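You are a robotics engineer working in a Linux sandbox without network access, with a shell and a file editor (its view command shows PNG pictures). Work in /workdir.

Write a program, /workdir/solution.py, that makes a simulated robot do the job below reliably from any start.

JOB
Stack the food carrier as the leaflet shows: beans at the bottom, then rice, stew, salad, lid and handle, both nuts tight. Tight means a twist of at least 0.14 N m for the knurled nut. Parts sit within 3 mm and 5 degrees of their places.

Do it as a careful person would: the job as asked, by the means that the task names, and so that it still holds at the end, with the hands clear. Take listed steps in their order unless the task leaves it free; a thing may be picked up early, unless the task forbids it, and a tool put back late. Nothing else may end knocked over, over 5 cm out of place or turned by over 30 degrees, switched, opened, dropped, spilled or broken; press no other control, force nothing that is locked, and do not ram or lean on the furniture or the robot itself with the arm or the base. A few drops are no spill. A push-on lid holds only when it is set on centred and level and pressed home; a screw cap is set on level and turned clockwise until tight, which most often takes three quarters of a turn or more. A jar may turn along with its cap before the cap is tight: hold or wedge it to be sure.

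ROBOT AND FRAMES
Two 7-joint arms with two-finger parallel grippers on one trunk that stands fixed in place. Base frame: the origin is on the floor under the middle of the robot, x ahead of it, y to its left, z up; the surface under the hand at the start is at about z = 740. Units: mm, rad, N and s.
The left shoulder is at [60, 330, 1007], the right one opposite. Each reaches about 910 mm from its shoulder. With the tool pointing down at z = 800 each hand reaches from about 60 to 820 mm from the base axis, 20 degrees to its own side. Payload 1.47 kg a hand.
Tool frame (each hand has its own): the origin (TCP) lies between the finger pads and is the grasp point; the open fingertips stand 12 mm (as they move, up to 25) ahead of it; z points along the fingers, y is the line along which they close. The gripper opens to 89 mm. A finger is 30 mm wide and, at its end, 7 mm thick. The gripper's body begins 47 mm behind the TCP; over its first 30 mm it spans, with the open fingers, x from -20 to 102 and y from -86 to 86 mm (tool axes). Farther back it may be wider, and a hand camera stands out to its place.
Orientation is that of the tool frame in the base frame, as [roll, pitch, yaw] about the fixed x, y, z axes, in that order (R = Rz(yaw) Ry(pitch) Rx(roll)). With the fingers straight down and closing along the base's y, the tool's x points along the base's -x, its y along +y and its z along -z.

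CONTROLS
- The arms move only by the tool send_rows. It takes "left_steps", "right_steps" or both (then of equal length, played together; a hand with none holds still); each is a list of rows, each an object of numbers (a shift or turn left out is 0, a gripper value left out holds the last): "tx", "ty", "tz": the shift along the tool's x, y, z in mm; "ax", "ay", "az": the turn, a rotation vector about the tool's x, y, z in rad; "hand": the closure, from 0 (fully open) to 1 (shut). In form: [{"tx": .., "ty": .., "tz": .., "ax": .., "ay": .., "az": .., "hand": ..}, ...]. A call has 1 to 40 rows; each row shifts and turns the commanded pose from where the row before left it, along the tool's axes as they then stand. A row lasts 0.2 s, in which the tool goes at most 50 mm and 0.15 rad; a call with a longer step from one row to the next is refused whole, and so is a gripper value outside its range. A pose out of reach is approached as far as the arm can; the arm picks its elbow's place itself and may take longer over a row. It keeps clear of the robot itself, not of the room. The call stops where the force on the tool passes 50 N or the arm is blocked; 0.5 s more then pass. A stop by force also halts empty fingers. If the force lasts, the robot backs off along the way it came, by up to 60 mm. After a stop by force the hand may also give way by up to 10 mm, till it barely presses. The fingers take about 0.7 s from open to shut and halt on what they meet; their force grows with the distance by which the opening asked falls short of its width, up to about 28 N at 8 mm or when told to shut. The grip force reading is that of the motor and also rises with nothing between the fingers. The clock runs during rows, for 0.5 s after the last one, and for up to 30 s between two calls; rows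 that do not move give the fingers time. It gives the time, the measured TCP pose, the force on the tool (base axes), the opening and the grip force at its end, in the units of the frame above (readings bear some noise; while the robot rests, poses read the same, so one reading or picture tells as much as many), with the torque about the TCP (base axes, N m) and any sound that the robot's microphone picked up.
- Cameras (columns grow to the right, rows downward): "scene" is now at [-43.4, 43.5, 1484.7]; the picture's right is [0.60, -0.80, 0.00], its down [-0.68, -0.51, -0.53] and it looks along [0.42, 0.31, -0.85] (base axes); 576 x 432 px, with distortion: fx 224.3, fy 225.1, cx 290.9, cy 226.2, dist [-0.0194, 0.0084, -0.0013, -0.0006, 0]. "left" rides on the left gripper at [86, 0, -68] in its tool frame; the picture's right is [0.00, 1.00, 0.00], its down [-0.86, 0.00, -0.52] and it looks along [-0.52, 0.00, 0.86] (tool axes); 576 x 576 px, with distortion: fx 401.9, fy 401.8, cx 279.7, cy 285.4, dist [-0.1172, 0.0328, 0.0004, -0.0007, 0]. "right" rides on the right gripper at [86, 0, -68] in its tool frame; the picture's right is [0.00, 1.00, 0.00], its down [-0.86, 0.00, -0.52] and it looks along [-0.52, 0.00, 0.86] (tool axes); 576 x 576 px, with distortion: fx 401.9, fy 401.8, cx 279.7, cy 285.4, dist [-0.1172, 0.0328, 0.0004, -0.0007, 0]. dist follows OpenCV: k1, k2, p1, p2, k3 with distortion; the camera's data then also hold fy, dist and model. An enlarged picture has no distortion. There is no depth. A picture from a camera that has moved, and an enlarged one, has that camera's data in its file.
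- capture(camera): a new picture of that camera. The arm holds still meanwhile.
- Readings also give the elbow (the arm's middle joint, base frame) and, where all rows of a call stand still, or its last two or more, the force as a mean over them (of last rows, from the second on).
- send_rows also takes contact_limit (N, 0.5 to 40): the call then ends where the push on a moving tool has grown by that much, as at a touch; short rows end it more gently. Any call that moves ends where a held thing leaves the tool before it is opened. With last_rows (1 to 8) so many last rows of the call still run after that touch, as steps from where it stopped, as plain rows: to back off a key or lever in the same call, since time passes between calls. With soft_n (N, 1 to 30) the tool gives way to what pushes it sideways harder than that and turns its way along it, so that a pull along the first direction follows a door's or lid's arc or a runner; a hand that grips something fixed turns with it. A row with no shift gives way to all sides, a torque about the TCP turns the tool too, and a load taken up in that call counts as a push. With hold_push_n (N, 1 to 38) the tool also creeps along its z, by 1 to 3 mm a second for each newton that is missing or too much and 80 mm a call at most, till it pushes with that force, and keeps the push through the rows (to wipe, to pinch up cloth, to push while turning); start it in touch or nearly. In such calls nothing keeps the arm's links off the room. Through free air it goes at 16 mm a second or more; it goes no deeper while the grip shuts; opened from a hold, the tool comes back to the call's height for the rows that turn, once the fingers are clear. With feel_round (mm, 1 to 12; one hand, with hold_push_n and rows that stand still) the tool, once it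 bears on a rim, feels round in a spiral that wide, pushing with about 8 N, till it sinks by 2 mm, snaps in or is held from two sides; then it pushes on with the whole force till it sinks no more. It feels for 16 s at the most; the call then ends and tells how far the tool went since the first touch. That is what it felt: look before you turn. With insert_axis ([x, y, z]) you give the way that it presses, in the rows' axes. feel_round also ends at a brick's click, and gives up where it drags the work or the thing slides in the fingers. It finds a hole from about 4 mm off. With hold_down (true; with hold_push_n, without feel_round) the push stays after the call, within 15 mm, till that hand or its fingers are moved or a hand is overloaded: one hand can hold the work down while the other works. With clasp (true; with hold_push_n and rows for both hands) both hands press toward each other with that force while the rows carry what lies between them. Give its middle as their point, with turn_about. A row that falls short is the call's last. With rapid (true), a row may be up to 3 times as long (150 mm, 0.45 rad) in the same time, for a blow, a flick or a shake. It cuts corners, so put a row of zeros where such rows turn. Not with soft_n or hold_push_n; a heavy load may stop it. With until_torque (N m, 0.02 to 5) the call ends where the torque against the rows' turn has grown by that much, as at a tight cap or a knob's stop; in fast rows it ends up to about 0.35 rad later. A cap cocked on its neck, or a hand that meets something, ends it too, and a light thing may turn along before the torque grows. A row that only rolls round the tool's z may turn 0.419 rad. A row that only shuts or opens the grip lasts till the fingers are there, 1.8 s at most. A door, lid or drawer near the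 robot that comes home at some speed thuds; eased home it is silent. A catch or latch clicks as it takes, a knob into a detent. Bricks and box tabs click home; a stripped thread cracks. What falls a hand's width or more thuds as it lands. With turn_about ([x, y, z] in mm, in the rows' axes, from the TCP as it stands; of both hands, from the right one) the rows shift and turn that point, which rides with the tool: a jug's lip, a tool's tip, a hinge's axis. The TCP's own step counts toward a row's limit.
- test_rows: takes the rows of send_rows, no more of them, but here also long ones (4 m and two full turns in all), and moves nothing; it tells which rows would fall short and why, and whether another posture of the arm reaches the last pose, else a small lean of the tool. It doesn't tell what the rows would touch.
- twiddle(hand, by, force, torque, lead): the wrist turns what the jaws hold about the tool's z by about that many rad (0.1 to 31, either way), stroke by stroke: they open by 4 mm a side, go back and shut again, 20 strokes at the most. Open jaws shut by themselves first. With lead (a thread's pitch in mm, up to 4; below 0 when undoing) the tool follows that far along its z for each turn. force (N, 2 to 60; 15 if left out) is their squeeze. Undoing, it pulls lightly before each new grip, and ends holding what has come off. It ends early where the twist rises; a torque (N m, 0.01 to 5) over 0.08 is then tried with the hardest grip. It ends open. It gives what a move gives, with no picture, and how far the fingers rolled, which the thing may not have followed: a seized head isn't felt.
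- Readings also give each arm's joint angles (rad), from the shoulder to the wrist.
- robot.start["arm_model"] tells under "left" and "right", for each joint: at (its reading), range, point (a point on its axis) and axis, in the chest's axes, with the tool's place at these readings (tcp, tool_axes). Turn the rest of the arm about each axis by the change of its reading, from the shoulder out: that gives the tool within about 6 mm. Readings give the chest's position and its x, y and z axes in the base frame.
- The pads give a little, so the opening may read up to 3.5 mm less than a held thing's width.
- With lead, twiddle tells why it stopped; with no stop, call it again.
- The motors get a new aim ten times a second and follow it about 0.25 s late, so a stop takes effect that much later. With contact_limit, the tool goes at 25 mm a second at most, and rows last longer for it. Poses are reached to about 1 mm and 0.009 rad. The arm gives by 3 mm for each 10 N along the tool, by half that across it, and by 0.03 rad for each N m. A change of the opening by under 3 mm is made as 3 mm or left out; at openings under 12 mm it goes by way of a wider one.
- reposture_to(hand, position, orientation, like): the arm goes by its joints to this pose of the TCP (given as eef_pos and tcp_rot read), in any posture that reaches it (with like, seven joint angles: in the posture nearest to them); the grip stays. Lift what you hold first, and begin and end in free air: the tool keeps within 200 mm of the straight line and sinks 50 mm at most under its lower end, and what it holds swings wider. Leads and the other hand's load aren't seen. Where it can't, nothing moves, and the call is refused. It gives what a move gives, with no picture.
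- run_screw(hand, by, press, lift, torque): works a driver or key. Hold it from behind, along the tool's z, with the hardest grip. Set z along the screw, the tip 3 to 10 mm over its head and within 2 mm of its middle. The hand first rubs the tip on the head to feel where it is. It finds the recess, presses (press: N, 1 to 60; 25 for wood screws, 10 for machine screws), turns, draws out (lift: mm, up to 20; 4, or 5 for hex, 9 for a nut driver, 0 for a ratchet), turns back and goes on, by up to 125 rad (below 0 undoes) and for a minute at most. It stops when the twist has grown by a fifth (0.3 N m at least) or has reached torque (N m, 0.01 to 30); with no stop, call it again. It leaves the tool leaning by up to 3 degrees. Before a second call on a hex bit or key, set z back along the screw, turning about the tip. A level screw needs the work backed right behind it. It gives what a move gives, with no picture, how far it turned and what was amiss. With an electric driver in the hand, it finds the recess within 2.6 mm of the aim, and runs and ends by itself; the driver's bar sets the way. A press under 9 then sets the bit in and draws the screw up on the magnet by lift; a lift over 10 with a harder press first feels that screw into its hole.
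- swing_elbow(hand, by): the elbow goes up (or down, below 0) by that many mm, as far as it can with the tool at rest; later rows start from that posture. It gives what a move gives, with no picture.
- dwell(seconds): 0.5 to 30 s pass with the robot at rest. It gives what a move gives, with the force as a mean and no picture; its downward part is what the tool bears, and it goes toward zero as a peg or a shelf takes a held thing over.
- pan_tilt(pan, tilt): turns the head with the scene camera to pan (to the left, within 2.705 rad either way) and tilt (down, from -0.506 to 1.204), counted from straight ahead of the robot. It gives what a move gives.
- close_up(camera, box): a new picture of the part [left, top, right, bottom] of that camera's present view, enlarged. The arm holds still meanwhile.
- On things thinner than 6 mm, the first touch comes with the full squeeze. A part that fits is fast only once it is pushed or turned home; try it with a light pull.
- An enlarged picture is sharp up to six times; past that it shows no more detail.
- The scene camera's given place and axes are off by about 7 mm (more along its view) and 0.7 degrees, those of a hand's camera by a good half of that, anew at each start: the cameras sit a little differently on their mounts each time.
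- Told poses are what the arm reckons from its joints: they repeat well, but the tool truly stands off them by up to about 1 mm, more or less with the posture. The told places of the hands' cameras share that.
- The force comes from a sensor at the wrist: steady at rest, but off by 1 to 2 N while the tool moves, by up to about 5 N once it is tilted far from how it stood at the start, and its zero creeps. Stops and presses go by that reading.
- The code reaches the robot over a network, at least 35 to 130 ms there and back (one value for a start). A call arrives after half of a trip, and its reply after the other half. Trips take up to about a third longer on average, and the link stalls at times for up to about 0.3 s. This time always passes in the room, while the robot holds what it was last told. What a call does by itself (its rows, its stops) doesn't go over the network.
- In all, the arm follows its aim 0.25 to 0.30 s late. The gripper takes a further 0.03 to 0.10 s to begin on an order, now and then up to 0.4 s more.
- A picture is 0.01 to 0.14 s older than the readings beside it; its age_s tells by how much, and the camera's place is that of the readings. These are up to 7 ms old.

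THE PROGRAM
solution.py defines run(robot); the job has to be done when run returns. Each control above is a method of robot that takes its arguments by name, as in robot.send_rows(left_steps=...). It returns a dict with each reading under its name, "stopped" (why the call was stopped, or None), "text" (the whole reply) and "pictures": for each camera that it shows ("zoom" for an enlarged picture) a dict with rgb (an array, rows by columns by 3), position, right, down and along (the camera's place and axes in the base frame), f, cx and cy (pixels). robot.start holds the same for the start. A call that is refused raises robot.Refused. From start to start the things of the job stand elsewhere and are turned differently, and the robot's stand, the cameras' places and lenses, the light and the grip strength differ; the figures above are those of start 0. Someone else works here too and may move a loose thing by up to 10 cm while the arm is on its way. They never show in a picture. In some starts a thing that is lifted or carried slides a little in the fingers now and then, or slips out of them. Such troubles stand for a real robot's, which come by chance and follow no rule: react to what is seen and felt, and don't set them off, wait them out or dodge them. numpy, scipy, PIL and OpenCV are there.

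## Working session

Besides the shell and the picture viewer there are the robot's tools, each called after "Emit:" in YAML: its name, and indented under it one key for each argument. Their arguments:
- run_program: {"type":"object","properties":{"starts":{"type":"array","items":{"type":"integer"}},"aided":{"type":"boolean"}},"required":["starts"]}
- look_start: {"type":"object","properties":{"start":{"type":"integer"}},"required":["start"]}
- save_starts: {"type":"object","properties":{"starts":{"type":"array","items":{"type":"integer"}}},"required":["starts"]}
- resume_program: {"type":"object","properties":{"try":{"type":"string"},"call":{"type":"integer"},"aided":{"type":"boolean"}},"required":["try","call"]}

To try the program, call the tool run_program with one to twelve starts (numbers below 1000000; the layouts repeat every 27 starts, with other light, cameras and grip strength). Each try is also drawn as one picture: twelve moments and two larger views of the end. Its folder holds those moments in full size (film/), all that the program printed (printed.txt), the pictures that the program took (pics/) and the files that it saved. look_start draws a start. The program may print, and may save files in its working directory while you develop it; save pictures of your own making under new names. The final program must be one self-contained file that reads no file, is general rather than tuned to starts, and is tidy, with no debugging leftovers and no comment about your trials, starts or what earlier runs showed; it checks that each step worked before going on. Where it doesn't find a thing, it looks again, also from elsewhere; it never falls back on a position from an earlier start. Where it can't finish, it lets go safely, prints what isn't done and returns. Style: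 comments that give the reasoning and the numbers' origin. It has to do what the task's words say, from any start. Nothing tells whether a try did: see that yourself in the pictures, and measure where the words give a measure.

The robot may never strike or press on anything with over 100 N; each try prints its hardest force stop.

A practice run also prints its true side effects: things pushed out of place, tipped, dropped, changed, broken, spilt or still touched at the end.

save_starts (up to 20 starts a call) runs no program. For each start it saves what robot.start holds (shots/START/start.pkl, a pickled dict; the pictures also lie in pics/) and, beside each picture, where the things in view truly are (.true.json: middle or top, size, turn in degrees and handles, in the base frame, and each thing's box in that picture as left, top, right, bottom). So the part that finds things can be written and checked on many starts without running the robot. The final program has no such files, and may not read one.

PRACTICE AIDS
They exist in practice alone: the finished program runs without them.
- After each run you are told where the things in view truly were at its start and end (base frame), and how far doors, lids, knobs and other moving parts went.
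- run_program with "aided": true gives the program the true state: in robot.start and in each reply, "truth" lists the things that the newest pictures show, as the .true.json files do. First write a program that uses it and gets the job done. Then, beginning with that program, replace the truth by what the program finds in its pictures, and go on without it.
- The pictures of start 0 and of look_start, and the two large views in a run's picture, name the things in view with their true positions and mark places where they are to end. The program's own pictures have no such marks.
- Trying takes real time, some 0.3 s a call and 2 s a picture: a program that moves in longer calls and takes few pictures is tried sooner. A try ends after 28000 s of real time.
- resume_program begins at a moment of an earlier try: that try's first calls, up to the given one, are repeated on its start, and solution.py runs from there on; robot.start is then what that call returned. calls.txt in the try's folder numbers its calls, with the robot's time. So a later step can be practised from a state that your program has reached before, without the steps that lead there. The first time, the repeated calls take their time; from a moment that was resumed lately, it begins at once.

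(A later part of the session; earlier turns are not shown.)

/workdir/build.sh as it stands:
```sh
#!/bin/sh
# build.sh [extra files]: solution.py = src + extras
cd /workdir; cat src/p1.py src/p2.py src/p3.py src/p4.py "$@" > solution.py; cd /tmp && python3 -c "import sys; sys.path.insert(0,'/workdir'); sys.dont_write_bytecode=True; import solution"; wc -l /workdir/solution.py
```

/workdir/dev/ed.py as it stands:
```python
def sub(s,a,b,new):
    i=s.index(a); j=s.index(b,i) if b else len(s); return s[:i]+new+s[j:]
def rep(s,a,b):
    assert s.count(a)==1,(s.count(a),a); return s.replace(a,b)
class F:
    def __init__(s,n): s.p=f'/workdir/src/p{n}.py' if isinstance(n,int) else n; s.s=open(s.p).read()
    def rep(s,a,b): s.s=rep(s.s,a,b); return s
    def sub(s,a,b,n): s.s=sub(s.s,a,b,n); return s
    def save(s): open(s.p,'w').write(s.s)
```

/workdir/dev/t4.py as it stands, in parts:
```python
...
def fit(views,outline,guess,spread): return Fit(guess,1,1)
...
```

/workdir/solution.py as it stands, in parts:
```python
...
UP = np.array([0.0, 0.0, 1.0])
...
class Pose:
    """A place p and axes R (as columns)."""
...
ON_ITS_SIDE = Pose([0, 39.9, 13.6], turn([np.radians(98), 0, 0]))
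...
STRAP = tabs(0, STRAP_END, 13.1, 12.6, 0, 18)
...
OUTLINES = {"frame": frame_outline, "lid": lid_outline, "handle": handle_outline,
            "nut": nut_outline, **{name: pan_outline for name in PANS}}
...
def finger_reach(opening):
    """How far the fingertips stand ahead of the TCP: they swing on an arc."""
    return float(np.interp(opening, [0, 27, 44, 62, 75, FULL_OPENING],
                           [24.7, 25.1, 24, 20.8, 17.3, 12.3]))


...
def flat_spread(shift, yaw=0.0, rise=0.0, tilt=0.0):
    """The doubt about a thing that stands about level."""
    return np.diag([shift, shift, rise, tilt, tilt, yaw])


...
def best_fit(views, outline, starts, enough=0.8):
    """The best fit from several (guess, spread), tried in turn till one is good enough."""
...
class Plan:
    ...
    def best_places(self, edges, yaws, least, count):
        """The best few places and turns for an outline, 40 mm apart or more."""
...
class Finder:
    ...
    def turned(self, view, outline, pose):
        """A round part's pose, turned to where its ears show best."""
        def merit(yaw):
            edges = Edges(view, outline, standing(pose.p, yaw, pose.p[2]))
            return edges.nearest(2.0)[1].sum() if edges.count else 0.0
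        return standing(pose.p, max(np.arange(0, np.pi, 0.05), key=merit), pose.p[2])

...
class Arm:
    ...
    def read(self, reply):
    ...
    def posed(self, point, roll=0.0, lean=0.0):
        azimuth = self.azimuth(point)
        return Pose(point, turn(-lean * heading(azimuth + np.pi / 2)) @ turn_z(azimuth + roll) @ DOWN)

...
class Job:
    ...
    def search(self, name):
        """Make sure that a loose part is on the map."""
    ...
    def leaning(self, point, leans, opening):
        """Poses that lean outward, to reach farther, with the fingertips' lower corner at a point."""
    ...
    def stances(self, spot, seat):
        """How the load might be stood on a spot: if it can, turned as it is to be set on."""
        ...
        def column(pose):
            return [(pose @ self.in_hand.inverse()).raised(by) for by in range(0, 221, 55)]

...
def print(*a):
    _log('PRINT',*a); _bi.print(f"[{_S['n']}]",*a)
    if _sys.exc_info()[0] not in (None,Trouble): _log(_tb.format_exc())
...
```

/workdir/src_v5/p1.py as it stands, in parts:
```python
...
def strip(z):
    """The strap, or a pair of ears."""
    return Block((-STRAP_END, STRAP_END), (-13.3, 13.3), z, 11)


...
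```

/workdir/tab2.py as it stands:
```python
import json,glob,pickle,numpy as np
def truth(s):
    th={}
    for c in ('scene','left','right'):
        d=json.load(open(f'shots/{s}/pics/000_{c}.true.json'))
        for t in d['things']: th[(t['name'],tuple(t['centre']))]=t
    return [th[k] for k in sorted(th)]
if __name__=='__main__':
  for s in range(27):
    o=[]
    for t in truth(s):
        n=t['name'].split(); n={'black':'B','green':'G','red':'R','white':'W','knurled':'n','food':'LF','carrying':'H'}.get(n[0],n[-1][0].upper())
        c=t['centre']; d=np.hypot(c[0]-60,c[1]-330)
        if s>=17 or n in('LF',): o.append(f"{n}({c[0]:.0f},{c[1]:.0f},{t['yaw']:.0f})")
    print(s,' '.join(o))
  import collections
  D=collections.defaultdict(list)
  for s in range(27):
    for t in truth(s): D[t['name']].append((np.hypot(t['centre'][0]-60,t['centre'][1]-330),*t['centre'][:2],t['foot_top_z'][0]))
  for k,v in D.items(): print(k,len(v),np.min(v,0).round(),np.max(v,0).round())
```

Emit:
run_program:
  starts: [297,298,299,300,301,302,303,304,305,306,320,321]
  aided: true

```text
start 297: the program ran to its end; ended at 618 s after 417 calls; force stops 0; side effects: none; picture: runs/035_start297/film.png
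truly, at the start (base frame, mm): carrier frame middle [669.0, 446.0, 843.0], turned -78.0 degrees; black bean pan middle [467.0, 199.0, 763.0], turned 95.0 degrees; white rice pan middle [668.0, 672.0, 763.0], turned -77.0 degrees; red stew pan middle [485.0, 685.0, 763.0], turned -89.0 degrees; green salad pan middle [657.0, 195.0, 763.0], turned -102.0 degrees; carrier lid middle [518.0, 860.0, 751.0], turned 179.0 degrees; carrying handle middle [520.0, 471.0, 764.0], turned 98.0 degrees; knurled nut middle [566.0, 64.0, 748.0], turned -106.0 degrees; knurled nut middle [640.0, 27.0, 748.0], turned -41.0 degrees
truly, at the end (base frame, mm): carrier frame middle [669.0, 445.0, 843.0], turned -78.0 degrees; black bean pan middle [670.0, 445.0, 768.0], turned 102.0 degrees; white rice pan middle [670.0, 444.0, 808.0], turned -78.0 degrees; red stew pan middle [669.0, 446.0, 848.0], turned -78.0 degrees; green salad pan middle [669.0, 446.0, 888.0], turned -78.0 degrees; carrier lid middle [670.0, 447.0, 916.0], turned -174.0 degrees; carrying handle middle [670.0, 446.0, 952.0], turned 102.0 degrees; knurled nut middle [684.0, 375.0, 942.0], turned -74.0 degrees
[196] nut 1: it isn't where it was
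[417] The carrier is stacked and both nuts are tight.

start 298: the program ran to its end; ended at 662 s after 492 calls; force stops 0; side effects: none; picture: runs/035_start298/film.png
truly, at the start (base frame, mm): carrier frame middle [589.0, 483.0, 843.0], turned -84.0 degrees; black bean pan middle [451.0, 183.0, 763.0], turned -79.0 degrees; white rice pan middle [614.0, 708.0, 763.0], turned -92.0 degrees; red stew pan middle [430.0, 711.0, 763.0], turned 123.0 degrees; green salad pan middle [634.0, 28.0, 763.0], turned 85.0 degrees; carrier lid middle [618.0, 933.0, 751.0], turned 154.0 degrees; carrying handle middle [459.0, 466.0, 764.0], turned -108.0 degrees; knurled nut middle [562.0, 344.0, 748.0], turned 22.0 degrees; knurled nut middle [630.0, 208.0, 748.0], turned 104.0 degrees
truly, at the end (base frame, mm): carrier frame middle [589.0, 483.0, 843.0], turned -84.0 degrees; black bean pan middle [590.0, 483.0, 768.0], turned -84.0 degrees; white rice pan middle [589.0, 483.0, 808.0], turned -84.0 degrees; red stew pan middle [590.0, 484.0, 848.0], turned 96.0 degrees; green salad pan middle [591.0, 484.0, 888.0], turned 96.0 degrees; carrier lid middle [590.0, 483.0, 916.0], turned 166.0 degrees; carrying handle middle [590.0, 483.0, 952.0], turned -84.0 degrees; knurled nut middle [596.0, 412.0, 942.0], turned 124.0 degrees
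[91] stew: the fingers have lost their hold
[92] stew: stopped in row 1 (left hand): the held thing left the tool
[138] salad: stopped in row 8 (left hand): the held thing left the tool
[186] lid: stopped in row 8 (left hand): the held thing left the tool
[492] The carrier is stacked and both nuts are tight.

start 299: the program ran to its end; ended at 663 s after 443 calls; force stops 0; side effects: none; picture: runs/035_start299/film.png
truly, at the start (base frame, mm): carrier frame middle [539.0, 533.0, 843.0], turned 17.0 degrees; black bean pan middle [425.0, 303.0, 763.0], turned -92.0 degrees; white rice pan middle [561.0, 736.0, 763.0], turned -101.0 degrees; red stew pan middle [385.0, 728.0, 763.0], turned -96.0 degrees; green salad pan middle [575.0, 314.0, 763.0], turned -89.0 degrees; carrier lid middle [563.0, 971.0, 751.0], turned -49.0 degrees; carrying handle middle [362.0, 513.0, 764.0], turned 99.0 degrees; knurled nut middle [375.0, 178.0, 748.0], turned -27.0 degrees; knurled nut middle [583.0, 84.0, 748.0], turned 111.0 degrees
truly, at the end (base frame, mm): carrier frame middle [539.0, 531.0, 843.0], turned 16.0 degrees; black bean pan middle [539.0, 531.0, 768.0], turned 16.0 degrees; white rice pan middle [540.0, 531.0, 808.0], turned -164.0 degrees; red stew pan middle [538.0, 531.0, 848.0], turned -163.0 degrees; green salad pan middle [539.0, 531.0, 888.0], turned 16.0 degrees; carrier lid middle [538.0, 531.0, 916.0], turned -79.0 degrees; carrying handle middle [539.0, 531.0, 952.0], turned 16.0 degrees; knurled nut middle [470.0, 511.0, 942.0], turned 11.0 degrees; knurled nut middle [608.0, 551.0, 942.0], turned 159.0 degrees
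[51] rice: it isn't where it was
[165] lid: stopped in row 11 (left hand): the held thing left the tool
[443] The carrier is stacked and both nuts are tight.

start 300: the program ran to its end; ended at 656 s after 453 calls; force stops 0; side effects: none; picture: runs/035_start300/film.png
truly, at the start (base frame, mm): carrier frame middle [660.0, 397.0, 843.0], turned -83.0 degrees; black bean pan middle [543.0, 154.0, 763.0], turned -173.0 degrees; white rice pan middle [711.0, 623.0, 763.0], turned -87.0 degrees; red stew pan middle [533.0, 642.0, 763.0], turned -87.0 degrees; green salad pan middle [716.0, 173.0, 763.0], turned 96.0 degrees; carrier lid middle [646.0, 839.0, 751.0], turned 40.0 degrees; carrying handle middle [518.0, 335.0, 764.0], turned 62.0 degrees; knurled nut middle [552.0, 17.0, 748.0], turned -107.0 degrees; knurled nut middle [777.0, 5.0, 748.0], turned -112.0 degrees
truly, at the end (base frame, mm): carrier frame middle [660.0, 396.0, 843.0], turned -83.0 degrees; black bean pan middle [661.0, 395.0, 768.0], turned -83.0 degrees; white rice pan middle [660.0, 395.0, 808.0], turned -83.0 degrees; red stew pan middle [660.0, 395.0, 848.0], turned -83.0 degrees; green salad pan middle [661.0, 396.0, 888.0], turned 97.0 degrees; carrier lid middle [661.0, 396.0, 917.0], turned 50.0 degrees; carrying handle middle [660.0, 396.0, 952.0], turned 96.0 degrees; knurled nut middle [668.0, 325.0, 942.0], turned -76.0 degrees; knurled nut middle [651.0, 468.0, 942.0], turned -75.0 degrees
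[183] handle: it isn't where it was
[453] The carrier is stacked and both nuts are tight.

start 301: the program ran to its end; ended at 623 s after 450 calls; force stops 0; side effects: none; picture: runs/035_start301/film.png
truly, at the start (base frame, mm): carrier frame middle [636.0, 413.0, 843.0], turned -99.0 degrees; black bean pan middle [476.0, 188.0, 763.0], turned -85.0 degrees; white rice pan middle [668.0, 658.0, 763.0], turned -87.0 degrees; red stew pan middle [520.0, 675.0, 763.0], turned 86.0 degrees; green salad pan middle [673.0, 205.0, 763.0], turned -100.0 degrees; carrier lid middle [650.0, 873.0, 751.0], turned 25.0 degrees; carrying handle middle [483.0, 402.0, 764.0], turned 49.0 degrees; knurled nut middle [676.0, 63.0, 748.0], turned 18.0 degrees; knurled nut middle [813.0, 8.0, 748.0], turned -130.0 degrees
truly, at the end (base frame, mm): carrier frame middle [636.0, 413.0, 843.0], turned -99.0 degrees; black bean pan middle [637.0, 412.0, 768.0], turned -99.0 degrees; white rice pan middle [637.0, 414.0, 808.0], turned -99.0 degrees; red stew pan middle [637.0, 413.0, 848.0], turned 81.0 degrees; green salad pan middle [636.0, 413.0, 888.0], turned -99.0 degrees; carrier lid middle [636.0, 413.0, 916.0], turned 37.0 degrees; carrying handle middle [636.0, 413.0, 952.0], turned 81.0 degrees; knurled nut middle [647.0, 484.0, 942.0], turned 56.0 degrees; knurled nut middle [624.0, 342.0, 942.0], turned -106.0 degrees
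[450] The carrier is stacked and both nuts are tight.

start 302: the program ran to its end; ended at 695 s after 479 calls; force stops 0; side effects: none; picture: runs/035_start302/film.png
truly, at the start (base frame, mm): carrier frame middle [700.0, 376.0, 843.0], turned -79.0 degrees; black bean pan middle [543.0, 82.0, 763.0], turned 166.0 degrees; white rice pan middle [723.0, 580.0, 763.0], turned -81.0 degrees; red stew pan middle [538.0, 639.0, 763.0], turned -50.0 degrees; green salad pan middle [714.0, 169.0, 763.0], turned -88.0 degrees; carrier lid middle [771.0, 788.0, 751.0], turned 2.0 degrees; carrying handle middle [530.0, 325.0, 764.0], turned -114.0 degrees; knurled nut middle [681.0, -26.0, 748.0], turned 105.0 degrees; knurled nut middle [743.0, -77.0, 748.0], turned -142.0 degrees
truly, at the end (base frame, mm): carrier frame middle [699.0, 375.0, 843.0], turned -80.0 degrees; black bean pan middle [699.0, 375.0, 768.0], turned -80.0 degrees; white rice pan middle [700.0, 375.0, 808.0], turned -80.0 degrees; red stew pan middle [699.0, 375.0, 848.0], turned -80.0 degrees; green salad pan middle [700.0, 375.0, 888.0], turned -79.0 degrees; carrier lid middle [700.0, 375.0, 916.0], turned 61.0 degrees; carrying handle middle [700.0, 375.0, 952.0], turned -79.0 degrees; knurled nut middle [712.0, 304.0, 942.0], turned 133.0 degrees; knurled nut middle [686.0, 446.0, 942.0], turned -7.0 degrees
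[169] lid: stopped in row 10 (left hand): the held thing left the tool
[188] lid: stopped in row 5 (left hand): the held thing left the tool
[479] The carrier is stacked and both nuts are tight.

start 303: the program ran to its end; ended at 638 s after 452 calls; force stops 0; side effects: none; picture: runs/035_start303/film.png
truly, at the start (base frame, mm): carrier frame middle [579.0, 486.0, 843.0], turned -42.0 degrees; black bean pan middle [427.0, 140.0, 763.0], turned 106.0 degrees; white rice pan middle [615.0, 694.0, 763.0], turned -87.0 degrees; red stew pan middle [430.0, 723.0, 763.0], turned 113.0 degrees; green salad pan middle [598.0, 217.0, 763.0], turned -89.0 degrees; carrier lid middle [653.0, 901.0, 751.0], turned -66.0 degrees; carrying handle middle [438.0, 496.0, 764.0], turned -94.0 degrees; knurled nut middle [536.0, 84.0, 748.0], turned -8.0 degrees; knurled nut middle [601.0, 54.0, 748.0], turned -141.0 degrees
truly, at the end (base frame, mm): carrier frame middle [577.0, 485.0, 843.0], turned -42.0 degrees; black bean pan middle [577.0, 487.0, 768.0], turned 138.0 degrees; white rice pan middle [578.0, 485.0, 808.0], turned -42.0 degrees; red stew pan middle [577.0, 485.0, 848.0], turned 138.0 degrees; green salad pan middle [578.0, 485.0, 888.0], turned -42.0 degrees; carrier lid middle [577.0, 486.0, 916.0], turned -94.0 degrees; carrying handle middle [577.0, 485.0, 952.0], turned 138.0 degrees; knurled nut middle [630.0, 437.0, 942.0], turned 28.0 degrees
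[117] salad: the fingers didn't close on it
[452] The carrier is stacked and both nuts are tight.

start 304: the program ran to its end; ended at 625 s after 434 calls; force stops 0; side effects: none; picture: runs/035_start304/film.png
truly, at the start (base frame, mm): carrier frame middle [546.0, 496.0, 843.0], turned -88.0 degrees; black bean pan middle [445.0, 256.0, 763.0], turned 171.0 degrees; white rice pan middle [610.0, 695.0, 763.0], turned -90.0 degrees; red stew pan middle [422.0, 805.0, 763.0], turned -117.0 degrees; green salad pan middle [610.0, 265.0, 763.0], turned -90.0 degrees; carrier lid middle [640.0, 915.0, 751.0], turned 123.0 degrees; carrying handle middle [410.0, 449.0, 764.0], turned 60.0 degrees; knurled nut middle [593.0, 128.0, 748.0], turned -33.0 degrees; knurled nut middle [690.0, 20.0, 748.0], turned -120.0 degrees; food carrier leaflet middle [799.0, 527.0, 873.0], turned -94.0 degrees
truly, at the end (base frame, mm): carrier frame middle [547.0, 494.0, 843.0], turned -90.0 degrees; black bean pan middle [548.0, 494.0, 768.0], turned -90.0 degrees; white rice pan middle [547.0, 494.0, 808.0], turned -90.0 degrees; red stew pan middle [547.0, 494.0, 848.0], turned -90.0 degrees; green salad pan middle [547.0, 494.0, 888.0], turned -90.0 degrees; carrier lid middle [547.0, 494.0, 916.0], turned 141.0 degrees; carrying handle middle [547.0, 494.0, 952.0], turned 90.0 degrees; knurled nut middle [547.0, 422.0, 942.0], turned -2.0 degrees
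[22] beans: it isn't where it was
[434] The carrier is stacked and both nuts are tight.

start 305: the program ran to its end; ended at 656 s after 464 calls; force stops 0; side effects: none; picture: runs/035_start305/film.png
truly, at the start (base frame, mm): carrier frame middle [652.0, 371.0, 843.0], turned 93.0 degrees; black bean pan middle [560.0, 146.0, 763.0], turned 89.0 degrees; white rice pan middle [727.0, 577.0, 763.0], turned -96.0 degrees; red stew pan middle [557.0, 636.0, 763.0], turned -82.0 degrees; green salad pan middle [709.0, 174.0, 763.0], turned -84.0 degrees; carrier lid middle [639.0, 830.0, 751.0], turned 45.0 degrees; carrying handle middle [530.0, 386.0, 764.0], turned -99.0 degrees; knurled nut middle [609.0, -37.0, 748.0], turned -144.0 degrees; knurled nut middle [742.0, 51.0, 748.0], turned -90.0 degrees
truly, at the end (base frame, mm): carrier frame middle [651.0, 371.0, 843.0], turned 92.0 degrees; black bean pan middle [651.0, 371.0, 768.0], turned 92.0 degrees; white rice pan middle [652.0, 370.0, 808.0], turned -88.0 degrees; red stew pan middle [652.0, 371.0, 848.0], turned -88.0 degrees; green salad pan middle [653.0, 371.0, 888.0], turned -88.0 degrees; carrier lid middle [651.0, 372.0, 916.0], turned 95.0 degrees; carrying handle middle [652.0, 371.0, 952.0], turned -88.0 degrees; knurled nut middle [649.0, 443.0, 942.0], turned -94.0 degrees; knurled nut middle [654.0, 299.0, 942.0], turned -81.0 degrees
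[166] lid: stopped in row 5 (left hand): the held thing left the tool
[464] The carrier is stacked and both nuts are tight.

start 306: the program ran to its end; ended at 635 s after 428 calls; force stops 0; side effects: none; picture: runs/035_start306/film.png
truly, at the start (base frame, mm): carrier frame middle [607.0, 401.0, 843.0], turned 2.0 degrees; black bean pan middle [477.0, 188.0, 763.0], turned -92.0 degrees; white rice pan middle [676.0, 649.0, 763.0], turned -83.0 degrees; red stew pan middle [485.0, 672.0, 763.0], turned -129.0 degrees; green salad pan middle [671.0, 233.0, 763.0], turned -85.0 degrees; carrier lid middle [531.0, 852.0, 751.0], turned 178.0 degrees; carrying handle middle [464.0, 393.0, 764.0], turned 97.0 degrees; knurled nut middle [582.0, 109.0, 748.0], turned -45.0 degrees; knurled nut middle [662.0, -13.0, 748.0], turned 175.0 degrees
truly, at the end (base frame, mm): carrier frame middle [605.0, 401.0, 843.0], turned 2.0 degrees; black bean pan middle [605.0, 401.0, 768.0], turned 2.0 degrees; white rice pan middle [605.0, 401.0, 808.0], turned -178.0 degrees; red stew pan middle [605.0, 401.0, 848.0], turned -178.0 degrees; green salad pan middle [606.0, 401.0, 888.0], turned 2.0 degrees; carrier lid middle [605.0, 401.0, 916.0], turned 137.0 degrees; carrying handle middle [605.0, 400.0, 952.0], turned -178.0 degrees; knurled nut middle [533.0, 398.0, 942.0], turned -13.0 degrees; knurled nut middle [677.0, 403.0, 942.0], turned -149.0 degrees
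[198] nut 1: the arm doesn't get to its aim
[428] The carrier is stacked and both nuts are tight.

start 320: the program ran to its end; ended at 647 s after 448 calls; force stops 0; side effects: none; picture: runs/035_start320/film.png
truly, at the start (base frame, mm): carrier frame middle [703.0, 391.0, 843.0], turned 92.0 degrees; black bean pan middle [548.0, 114.0, 763.0], turned 104.0 degrees; white rice pan middle [716.0, 614.0, 763.0], turned -82.0 degrees; red stew pan middle [510.0, 583.0, 763.0], turned 131.0 degrees; green salad pan middle [720.0, 201.0, 763.0], turned -90.0 degrees; carrier lid middle [746.0, 847.0, 751.0], turned -27.0 degrees; carrying handle middle [539.0, 375.0, 764.0], turned -85.0 degrees; knurled nut middle [659.0, -72.0, 748.0], turned -57.0 degrees; knurled nut middle [681.0, 30.0, 748.0], turned -84.0 degrees
truly, at the end (base frame, mm): carrier frame middle [702.0, 391.0, 843.0], turned 91.0 degrees; black bean pan middle [703.0, 390.0, 768.0], turned 91.0 degrees; white rice pan middle [703.0, 390.0, 808.0], turned -89.0 degrees; red stew pan middle [702.0, 391.0, 848.0], turned 92.0 degrees; green salad pan middle [702.0, 391.0, 888.0], turned -89.0 degrees; carrier lid middle [702.0, 391.0, 916.0], turned -105.0 degrees; carrying handle middle [702.0, 390.0, 952.0], turned -89.0 degrees; knurled nut middle [704.0, 319.0, 942.0], turned -24.0 degrees; knurled nut middle [701.0, 463.0, 942.0], turned -47.0 degrees
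[448] The carrier is stacked and both nuts are tight.

start 321: the program ran to its end; ended at 730 s after 511 calls; force stops 0; side effects: none; picture: runs/035_start321/film.png
truly, at the start (base frame, mm): carrier frame middle [701.0, 392.0, 843.0], turned -81.0 degrees; black bean pan middle [540.0, 26.0, 763.0], turned -115.0 degrees; white rice pan middle [720.0, 624.0, 763.0], turned -90.0 degrees; red stew pan middle [538.0, 635.0, 763.0], turned -122.0 degrees; green salad pan middle [728.0, 157.0, 763.0], turned -95.0 degrees; carrier lid middle [766.0, 840.0, 751.0], turned 110.0 degrees; carrying handle middle [557.0, 367.0, 764.0], turned -122.0 degrees; knurled nut middle [737.0, 37.0, 748.0], turned -95.0 degrees; knurled nut middle [696.0, -68.0, 748.0], turned -131.0 degrees
truly, at the end (base frame, mm): carrier frame middle [701.0, 392.0, 843.0], turned -82.0 degrees; black bean pan middle [702.0, 392.0, 768.0], turned -83.0 degrees; white rice pan middle [701.0, 393.0, 808.0], turned -83.0 degrees; red stew pan middle [701.0, 392.0, 848.0], turned -82.0 degrees; green salad pan middle [702.0, 392.0, 888.0], turned -82.0 degrees; carrier lid middle [701.0, 391.0, 916.0], turned 33.0 degrees; carrying handle middle [701.0, 391.0, 952.0], turned -82.0 degrees; knurled nut middle [710.0, 320.0, 942.0], turned -74.0 degrees; knurled nut middle [691.0, 463.0, 942.0], turned -6.0 degrees
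[85] stew: stopped in row 7 (left hand): the held thing left the tool
[102] stew: stopped in row 3 (left hand): the held thing left the tool
[120] stew: stopped in row 6 (left hand): the held thing left the tool
[511] The carrier is stacked and both nuts are tight.
```

```bash
cd /workdir && for r in 035_start306 028_start79 024_start70; do echo == $r; grep -B11 -A6 "doesn't get to its aim" runs/$r/log.txt | grep -vE "find_tip|truth|fit " | sed 's/ M \[.*\] w/ w/' | cut -c1-190 | head -18; done; grep -h "<< tighten" runs/035_*/log.txt | awk '{printf "%.2f ",$NF}'; echo; for d in runs/035_*; do echo -n "$(grep -c '<< tighten' $d/log.txt) "; done
```

```text
== 035_start306
[191   292] >> inspect nut 1
[191   292] << inspect False
[191   292] >> search nut 1
[191   292] >> pick nut 1
[192   297] send_rows 17  [631.8, 42.7, 1024.3] J7 0.545 J56 [-1.005, 1.787] F [-0.5, -0.4, 0.6] w 42.1 
[193   299] dwell 0 {'seconds': 1.0} [631.8, 42.7, 1024.3] J7 0.546 J56 [-1.004, 1.787] F [-0.4, -0.3, 0.6] w 42.1 
[194   300] send_rows 3  [632.5, 40.0, 1024.3] J7 0.55 J56 [-1.1, 1.822] F [-0.3, -0.2, 0.5] w 42.1 
[195   301] dwell 0 {'seconds': 1.0} [632.3, 39.8, 1024.3] J7 0.55 J56 [-1.098, 1.822] F [-0.3, -0.2, 0.5] w 42.1 
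[196   302] send_rows 3  [632.4, 38.9, 1023.6] J7 0.548 J56 [-1.103, 1.813] F [-0.4, -0.3, 0.4] w 42.1 
[197   304] dwell 0 {'seconds': 1.0} [632.6, 39.0, 1023.6] J7 0.548 J56 [-1.101, 1.813] F [-0.3, -0.3, 0.5] w 42.1 
[198   304] send_rows 3  [632.2, 38.7, 1023.7] J7 0.548 J56 [-1.148, 1.836] F [-0.2, -0.1, 0.5] w 42.1 
[198   304] PRINT nut 1: the arm doesn't get to its aim
[198   304] >> assemble nut 1
[198   304] >> inspect nut 1
[198   304] >> measure_rods
[199   306] send_rows 4  [624.9, 43.0, 1047.8] J7 0.527 J56 [-1.073, 1.85] F [-0.2, -0.4, 0.5] w 42.1 
[200   310] reposture_to 0 {'hand': 'left', 'position': [452.30404824247086, 130.6576005651179, 1120.0], 'orientation': [3.141592653589793, -0.5400000000000003, -0.46992973148263384], 'like'
[201   314] send_rows 17  [607.1, 377.1, 1040.3] J7 1.71 J56 [-0.283, 1.403] F [-0.3, -0.2, 0.5] w 42.1 
== 028_start79
[272   393] >> inspect nut 1
[272   393] << inspect False
[272   393] >> search nut 1
[272   393] >> pick nut 1
[273   397] send_rows 15  [739.0, 17.5, 1020.9] J7 0.56 J56 [-1.45, 1.477] F [-0.3, 1.3, -0.1] w 41.7 
[274   399] dwell 0 {'seconds': 1.0} [738.2, 17.7, 1021.8] J7 0.562 J56 [-1.449, 1.475] F [0.0, 1.1, 0.0] w 41.7 
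[275   400] send_rows 3  [738.8, 15.0, 1021.6] J7 0.539 J56 [-1.45, 1.466] F [-0.2, 1.4, 0.0] w 41.7 
[276   401] dwell 0 {'seconds': 1.0} [738.8, 15.0, 1021.7] J7 0.539 J56 [-1.45, 1.464] F [-0.1, 1.5, 0.1] w 41.7 
[277   402] send_rows 3  [740.0, 11.9, 1020.7] J7 0.524 J56 [-1.449, 1.454] F [-0.1, 1.5, -0.3] w 41.7 
[278   404] dwell 0 {'seconds': 1.0} [740.0, 11.9, 1020.8] J7 0.524 J56 [-1.449, 1.454] F [-0.1, 1.5, -0.2] w 41.7 
[279   405] send_rows 3  [739.7, 9.4, 1020.9] J7 0.513 J56 [-1.452, 1.443] F [-0.4, 1.4, -0.3] w 41.7 
[279   405] PRINT nut 1: the arm doesn't get to its aim
[279   405] >> assemble nut 1
[279   405] >> inspect nut 1
[279   405] >> measure_rods
[280   406] send_rows 4  [735.9, 12.7, 1038.6] J7 0.499 J56 [-1.389, 1.449] F [0.1, 1.3, 0.1] w 41.7 
[281   410] reposture_to 0 {'hand': 'left', 'position': [458.4070312957493, 142.94677370966014, 1120.0], 'orientation': [3.141592653589793, -0.5400000000000003, -0.4388444510800735], 'like':
[282   414] send_rows 15  [656.8, 291.1, 1041.2] J7 1.723 J56 [-0.394, 1.508] F [-0.3, 0.2, 0.1] w 41.7 
== 024_start70
[195   305] << assemble True
[195   305] >> assemble lid
[195   305] >> search lid
[195   305] >> pick lid
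[196   309] send_rows 18  [660.8, 702.0, 997.9] J7 -1.271 J56 [1.656, 1.602] F [-0.2, 0.0, -0.5] w 62.1 
[197   311] dwell 0 {'seconds': 1.0} [660.7, 701.6, 998.0] J7 -1.272 J56 [1.656, 1.602] F [-0.3, 0.0, -0.2] w 62.1 
[198   312] send_rows 10  [661.9, 705.5, 997.8] J7 -1.26 J56 [1.665, 1.59] F [-0.4, 0.3, -0.4] w 62.1 
[199   313] dwell 0 {'seconds': 1.0} [661.7, 705.7, 998.0] J7 -1.26 J56 [1.665, 1.59] F [-0.4, 0.0, -0.3] w 62.1 
[200   314] send_rows 10  [662.8, 709.2, 998.1] J7 -1.251 J56 [1.672, 1.573] F [-0.3, 0.0, -0.1] w 62.1 
[201   316] dwell 0 {'seconds': 1.0} [662.8, 709.3, 998.2] J7 -1.251 J56 [1.672, 1.573] F [-0.4, 0.0, -0.2] w 62.1 
[202   317] send_rows 10  [663.1, 712.4, 998.0] J7 -1.236 J56 [1.677, 1.553] F [-0.4, -0.1, -0.1] w 62.1 
[202   317] PRINT lid: the arm doesn't get to its aim
[202   317] >> inspect lid
[202   317] >> measure_rods
[203   318] send_rows 5  [663.6, 711.6, 1002.5] J7 -1.229 J56 [1.672, 1.559] F [-0.2, 0.0, -0.2] w 62.1 
[204   322] reposture_to 0 {'hand': 'left', 'position': [431.74483934288907, 565.068152854002, 1120.0], 'like': [-0.563615300819187, -0.3, 0, 1.6, 0, 1.0, 0], 'orientation': [3.1415926535897
[205   326] send_rows 16  [621.1, 447.6, 1009.7] J7 -1.874 J56 [0.419, 1.388] F [-0.1, 0.1, 0.2] w 62.1 
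0.33 0.40 0.21 0.25 0.39 0.32 0.36 0.32 0.28 0.27 0.41 0.37 0.24 0.25 0.28 0.31 0.35 0.38 0.26 0.33 0.32 0.35 0.37 0.30 
2 2 2 2 2 2 2 2 2 2 2 2 
```

```bash
cd /workdir && ./build.sh && python3 - <<'EOF'
import ast,re,collections
s=open('/workdir/solution.py').read(); t=ast.parse(s)
words=collections.Counter(re.findall(r'[A-Za-z_]\w*',re.sub(r'#.*','',s)))
names=set()
for n in ast.walk(t):
    if isinstance(n,(ast.FunctionDef,ast.ClassDef)): names.add(n.name)
    if isinstance(n,ast.Name) and isinstance(n.ctx,ast.Store): names.add(n.id)
    if isinstance(n,ast.Attribute) and isinstance(n.ctx,ast.Store): names.add(n.attr)
print('once only:',[n for n in names if words[n]<2])
for i,l in enumerate(s.split('\n'),1):
    if len(l)>112: print(i,len(l),l.strip()[:70])
print([l.strip()[:90] for l in s.split('\n') if re.search(r'#.*\b(start|starts|trial|try|tries|run|runs|debug|earlier)\b',l)])
EOF
sed -n 140,254p src/p1.py
```

```text
1992 /workdir/solution.py
once only: ['__matmul__']
863 116 pose @ ON_ITS_SIDE for pose in plan.best_places(fallen, np.arange(0, 2
1394 113 (self.finder.turned(view, self.carrier_outline, place), flat_spread(2.
1460 114 part = fit([view], OUTLINES[name], self.frame @ seat, flat_spread(2.5,
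1522 113 return [self.arm.posed(floor + finger_reach(width) * UP, roll) for rol
1526 113 """A grasp on a fallen handle's bar; with the fingers pointing at the 
1723 115 for corner in (Pose(middle.p + bend * away, pose.R) for bend in (40, 8
1742 117 poses = [pose for spot in spots for pose in self.stances(spot, seat) i
['# middle of its underside; its x runs through the two holes or rods.']
    return np.stack([centre + radius * np.stack([c, s, zero], 1),
                     np.stack([-s, c, zero], 1)], 1)


def half_ring(centre, radius, count, eye, far):
    middle = bearing(eye - centre) + (np.pi if far else 0.0)
    return arc(np.array(centre, float), radius, count, middle - 1.4, middle + 1.4)


def line(a, b, count):
    a, b = np.array(a, float), np.array(b, float)
    points = a + (b - a) * (np.arange(count)[:, None] + 0.5) / count
    return np.stack([points, np.tile((b - a) / length(b - a), (count, 1))], 1)


def flanks(a, b, radius, count, eye):
    """The two silhouette lines of a cylinder from a to b."""
    a, b = np.array(a, float), np.array(b, float)
    axis = (b - a) / length(b - a)
    out = eye - a - axis * ((eye - a) @ axis)
    distance = max(length(out), 1.01 * radius)
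    out, k = out / distance, radius / distance
    offsets = [radius * (k * out + side * np.sqrt(1 - k * k) * np.cross(axis, out))
               for side in (1, -1)]
    return np.vstack([line(a + o, b + o, count) for o in offsets])


def drum(radius, bottom, top, count, eye):
    """The silhouette of an upright cylinder: its foot wherever its side shows, else its top."""
    ring = arc([0, 0, top], radius, count)
    ring[ring[:, 0, :2] @ eye[:2] > radius ** 2, 0, 2] = bottom
    if apart(eye, [0, 0]) < 0.3 * (eye[2] - top):
        return ring
    return np.vstack([ring, flanks([0, 0, bottom], [0, 0, top], radius, 4, eye)])


def chamfered_end(radius, chamfer, count, eye):
    """The end, at the origin, of a cylinder below it: its flat face and its silhouette."""
    face, shoulder = arc([0, 0, 0], radius - chamfer, count), arc([0, 0, -chamfer], radius, count)
    outward = np.cross(face[:, 1], UP)

    def seen(ring, normals):
        return ((eye - ring[:, 0]) * normals).sum(1) > 0

    return np.vstack([face[seen(face, UP) | seen(face, outward + UP)],
                      shoulder[seen(shoulder, outward + UP) != seen(shoulder, outward)]])


def tabs(root, tip, half_width, corner, z, count):
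    """Two flat tabs with rounded corners, one toward each end of the x axis."""
    one = np.vstack([piece for side in (1, -1) for piece in (
        line([root, side * half_width, z], [tip - corner, side * half_width, z], count),
        arc([tip - corner, side * (half_width - corner), z], corner, 8, 0, side * np.pi / 2))])
    return np.vstack([one, one * [-1, -1, 1]])


def holes(z, radius):
    return np.vstack([arc([side * ROD_X, 0, z], radius, 16) for side in (1, -1)])


def rim(z, eye):
    # Outside, the rim is chamfered by 1 mm; a flat line of sight passes over that.
    outer, top = arc([0, 0, z - 1], RIM_OUT, 64), arc([0, 0, z], RIM_OUT - 1.05, 64)
    flat = RIM_OUT - outer[:, 0, :2] @ eye[:2] / RIM_OUT > eye[2] - z
    outer[flat] = top[flat]
    return np.vstack([arc([0, 0, z], RIM_IN, 80), outer])


def sighted_at(edges, eye, z):
    """Where the lines of sight to these edges pass the height z."""
    points = edges[:, 0]
    return (points + (z - points[:, 2:]) / (eye[2] - points[:, 2:]) * (eye - points))[:, :2]


def past_rim(edges, eye, z):
    """Those edges outside a vessel that its rim, at height z, doesn't hide."""
    return edges[length(sighted_at(edges, eye, z)) > RIM_OUT + 1]


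PAN_EARS = np.vstack([tabs(60, 85, 13.1, 11.3, EAR_TOP, 6), holes(EAR_TOP, HOLE_RADIUS + 0.2)])
FRAME_EARS = tabs(61, 85, 14.1, 12.5, 3.8, 5)
STRAP = tabs(0, STRAP_END, 13.1, 12.6, 0, 18)


def pan_outline(eye):
    return np.vstack([rim(PAN_HEIGHT, eye), past_rim(PAN_EARS, eye, PAN_HEIGHT)])


def dish_outline(eye):
    return np.vstack([rim(DISH_RIM, eye), past_rim(FRAME_EARS, eye, DISH_RIM)])


def frame_outline(eye):
    return np.vstack([dish_outline(eye)] + [flanks([x, 0, 15], [x, 0, ROD_TOP], ROD_RADIUS, 38, eye)
                                            for x in (ROD_X, -ROD_X)])


def tip_outline(eye):
    """The last 10 mm of a rod, as an enlarged picture shows them."""
    radius = ROD_RADIUS - 0.05
    return np.vstack([chamfered_end(radius, 1.0, 32, eye), flanks([0, 0, -10], [0, 0, -1], radius, 8, eye)])


def lid_outline(eye):
    return np.vstack([arc([0, 0, LID_EDGE], LID_RADIUS, 80),
                      drum(KNOB_RADIUS - 0.1, LID_FACE, KNOB_TOP - 0.4, 44, eye)])


def past_bar(edges, eye):
    """Those edges under a handle's bar that it doesn't hide."""
    points = edges[:, 0]
    sight = eye - points
    across = np.maximum((sight[:, 1:] ** 2).sum(1), 1e-6)
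    share = (([0, BAR_Z] - points[:, 1:]) * sight[:, 1:]).sum(1) / across
    nearest = points + share[:, None] * sight
```

```bash
cd /workdir/dev && PYTHONPATH=. python3 - <<'EOF'
from ed import F
f=F(2)
f.rep('''                poses = plan.best_places(STRAP, np.arange(0, np.pi, 0.07), 0.25, 5) + [
                    pose @ ON_ITS_SIDE for pose in plan.best_places(fallen, np.arange(0, 2 * np.pi, 0.08), 0.25, 6)]
                for pose in poses:
''','''                upright = plan.best_places(STRAP, np.arange(0, np.pi, 0.07), 0.25, 5)
                lying = plan.best_places(fallen, np.arange(0, 2 * np.pi, 0.08), 0.25, 6)
                for pose in upright + [pose @ ON_ITS_SIDE for pose in lying]:
''')
f.save()
f=F(4)
f.rep('''        result = best_fit([view], self.carrier_outline, (
            (self.finder.turned(view, self.carrier_outline, place), flat_spread(2.5, 0.04)) for place in places))
''','''        guesses = (self.finder.turned(view, self.carrier_outline, place) for place in places)
        result = best_fit([view], self.carrier_outline, ((guess, flat_spread(2.5, 0.04)) for guess in guesses))
''')
f.rep('''        part = fit([view], OUTLINES[name], self.frame @ seat, flat_spread(2.5, 0.04 * (name != "lid"), 3.0, 0.03))
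''','''        spread = flat_spread(2.5, 0.04 * (name != "lid"), 3.0, 0.03)
        part = fit([view], OUTLINES[name], self.frame @ seat, spread)
''')
f.rep('''        return [self.arm.posed(floor + finger_reach(width) * UP, roll) for roll in (0.0, 0.8, -0.8, 1.6, -1.6)] \\
            + list(self.leaning(floor, np.arange(0.15, 1.0, 0.07), width))
''','''        plumb = [self.arm.posed(floor + finger_reach(width) * UP, roll) for roll in (0.0, 0.8, -0.8, 1.6, -1.6)]
        return plumb + list(self.leaning(floor, np.arange(0.15, 1.0, 0.07), width))
''')
f.rep('''"""A grasp on a fallen handle's bar; with the fingers pointing at the strap, it can tip the handle up."""''','''"""A grasp on a fallen handle's bar; pointing at the strap, the fingers can tip the handle up."""''')
f.rep('''        for corner in (Pose(middle.p + bend * away, pose.R) for bend in (40, 80, 120) for pose in (middle, start)):
''','''        corners = [Pose(middle.p + bend * away, pose.R) for bend in (40, 80, 120) for pose in (middle, start)]
        for corner in corners:
''')
f.rep('''        poses = [pose for spot in spots for pose in self.stances(spot, seat) if all(map(arm.can_take, column(pose)))]
''','''        poses = [pose for spot in spots for pose in self.stances(spot, seat)
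                 if all(map(arm.can_take, column(pose)))]
''')
f.save()
EOF
cd /workdir && ./build.sh && awk 'length>112' solution.py | wc -l; python3 dev/t4.py | grep -c FAIL; cp -r src src_v6; md5sum solution.py; tail -5 solution.py
```

```text
1995 /workdir/solution.py
0
0
cb7fc562cc350435fa28e7a59f934ae9  solution.py

def run(robot):
    done = Job(robot).work()
    undone = [name for name in SEATS if name not in done]
    print("Not done: " + ", ".join(undone) if undone else "The carrier is stacked and both nuts are tight.")
```

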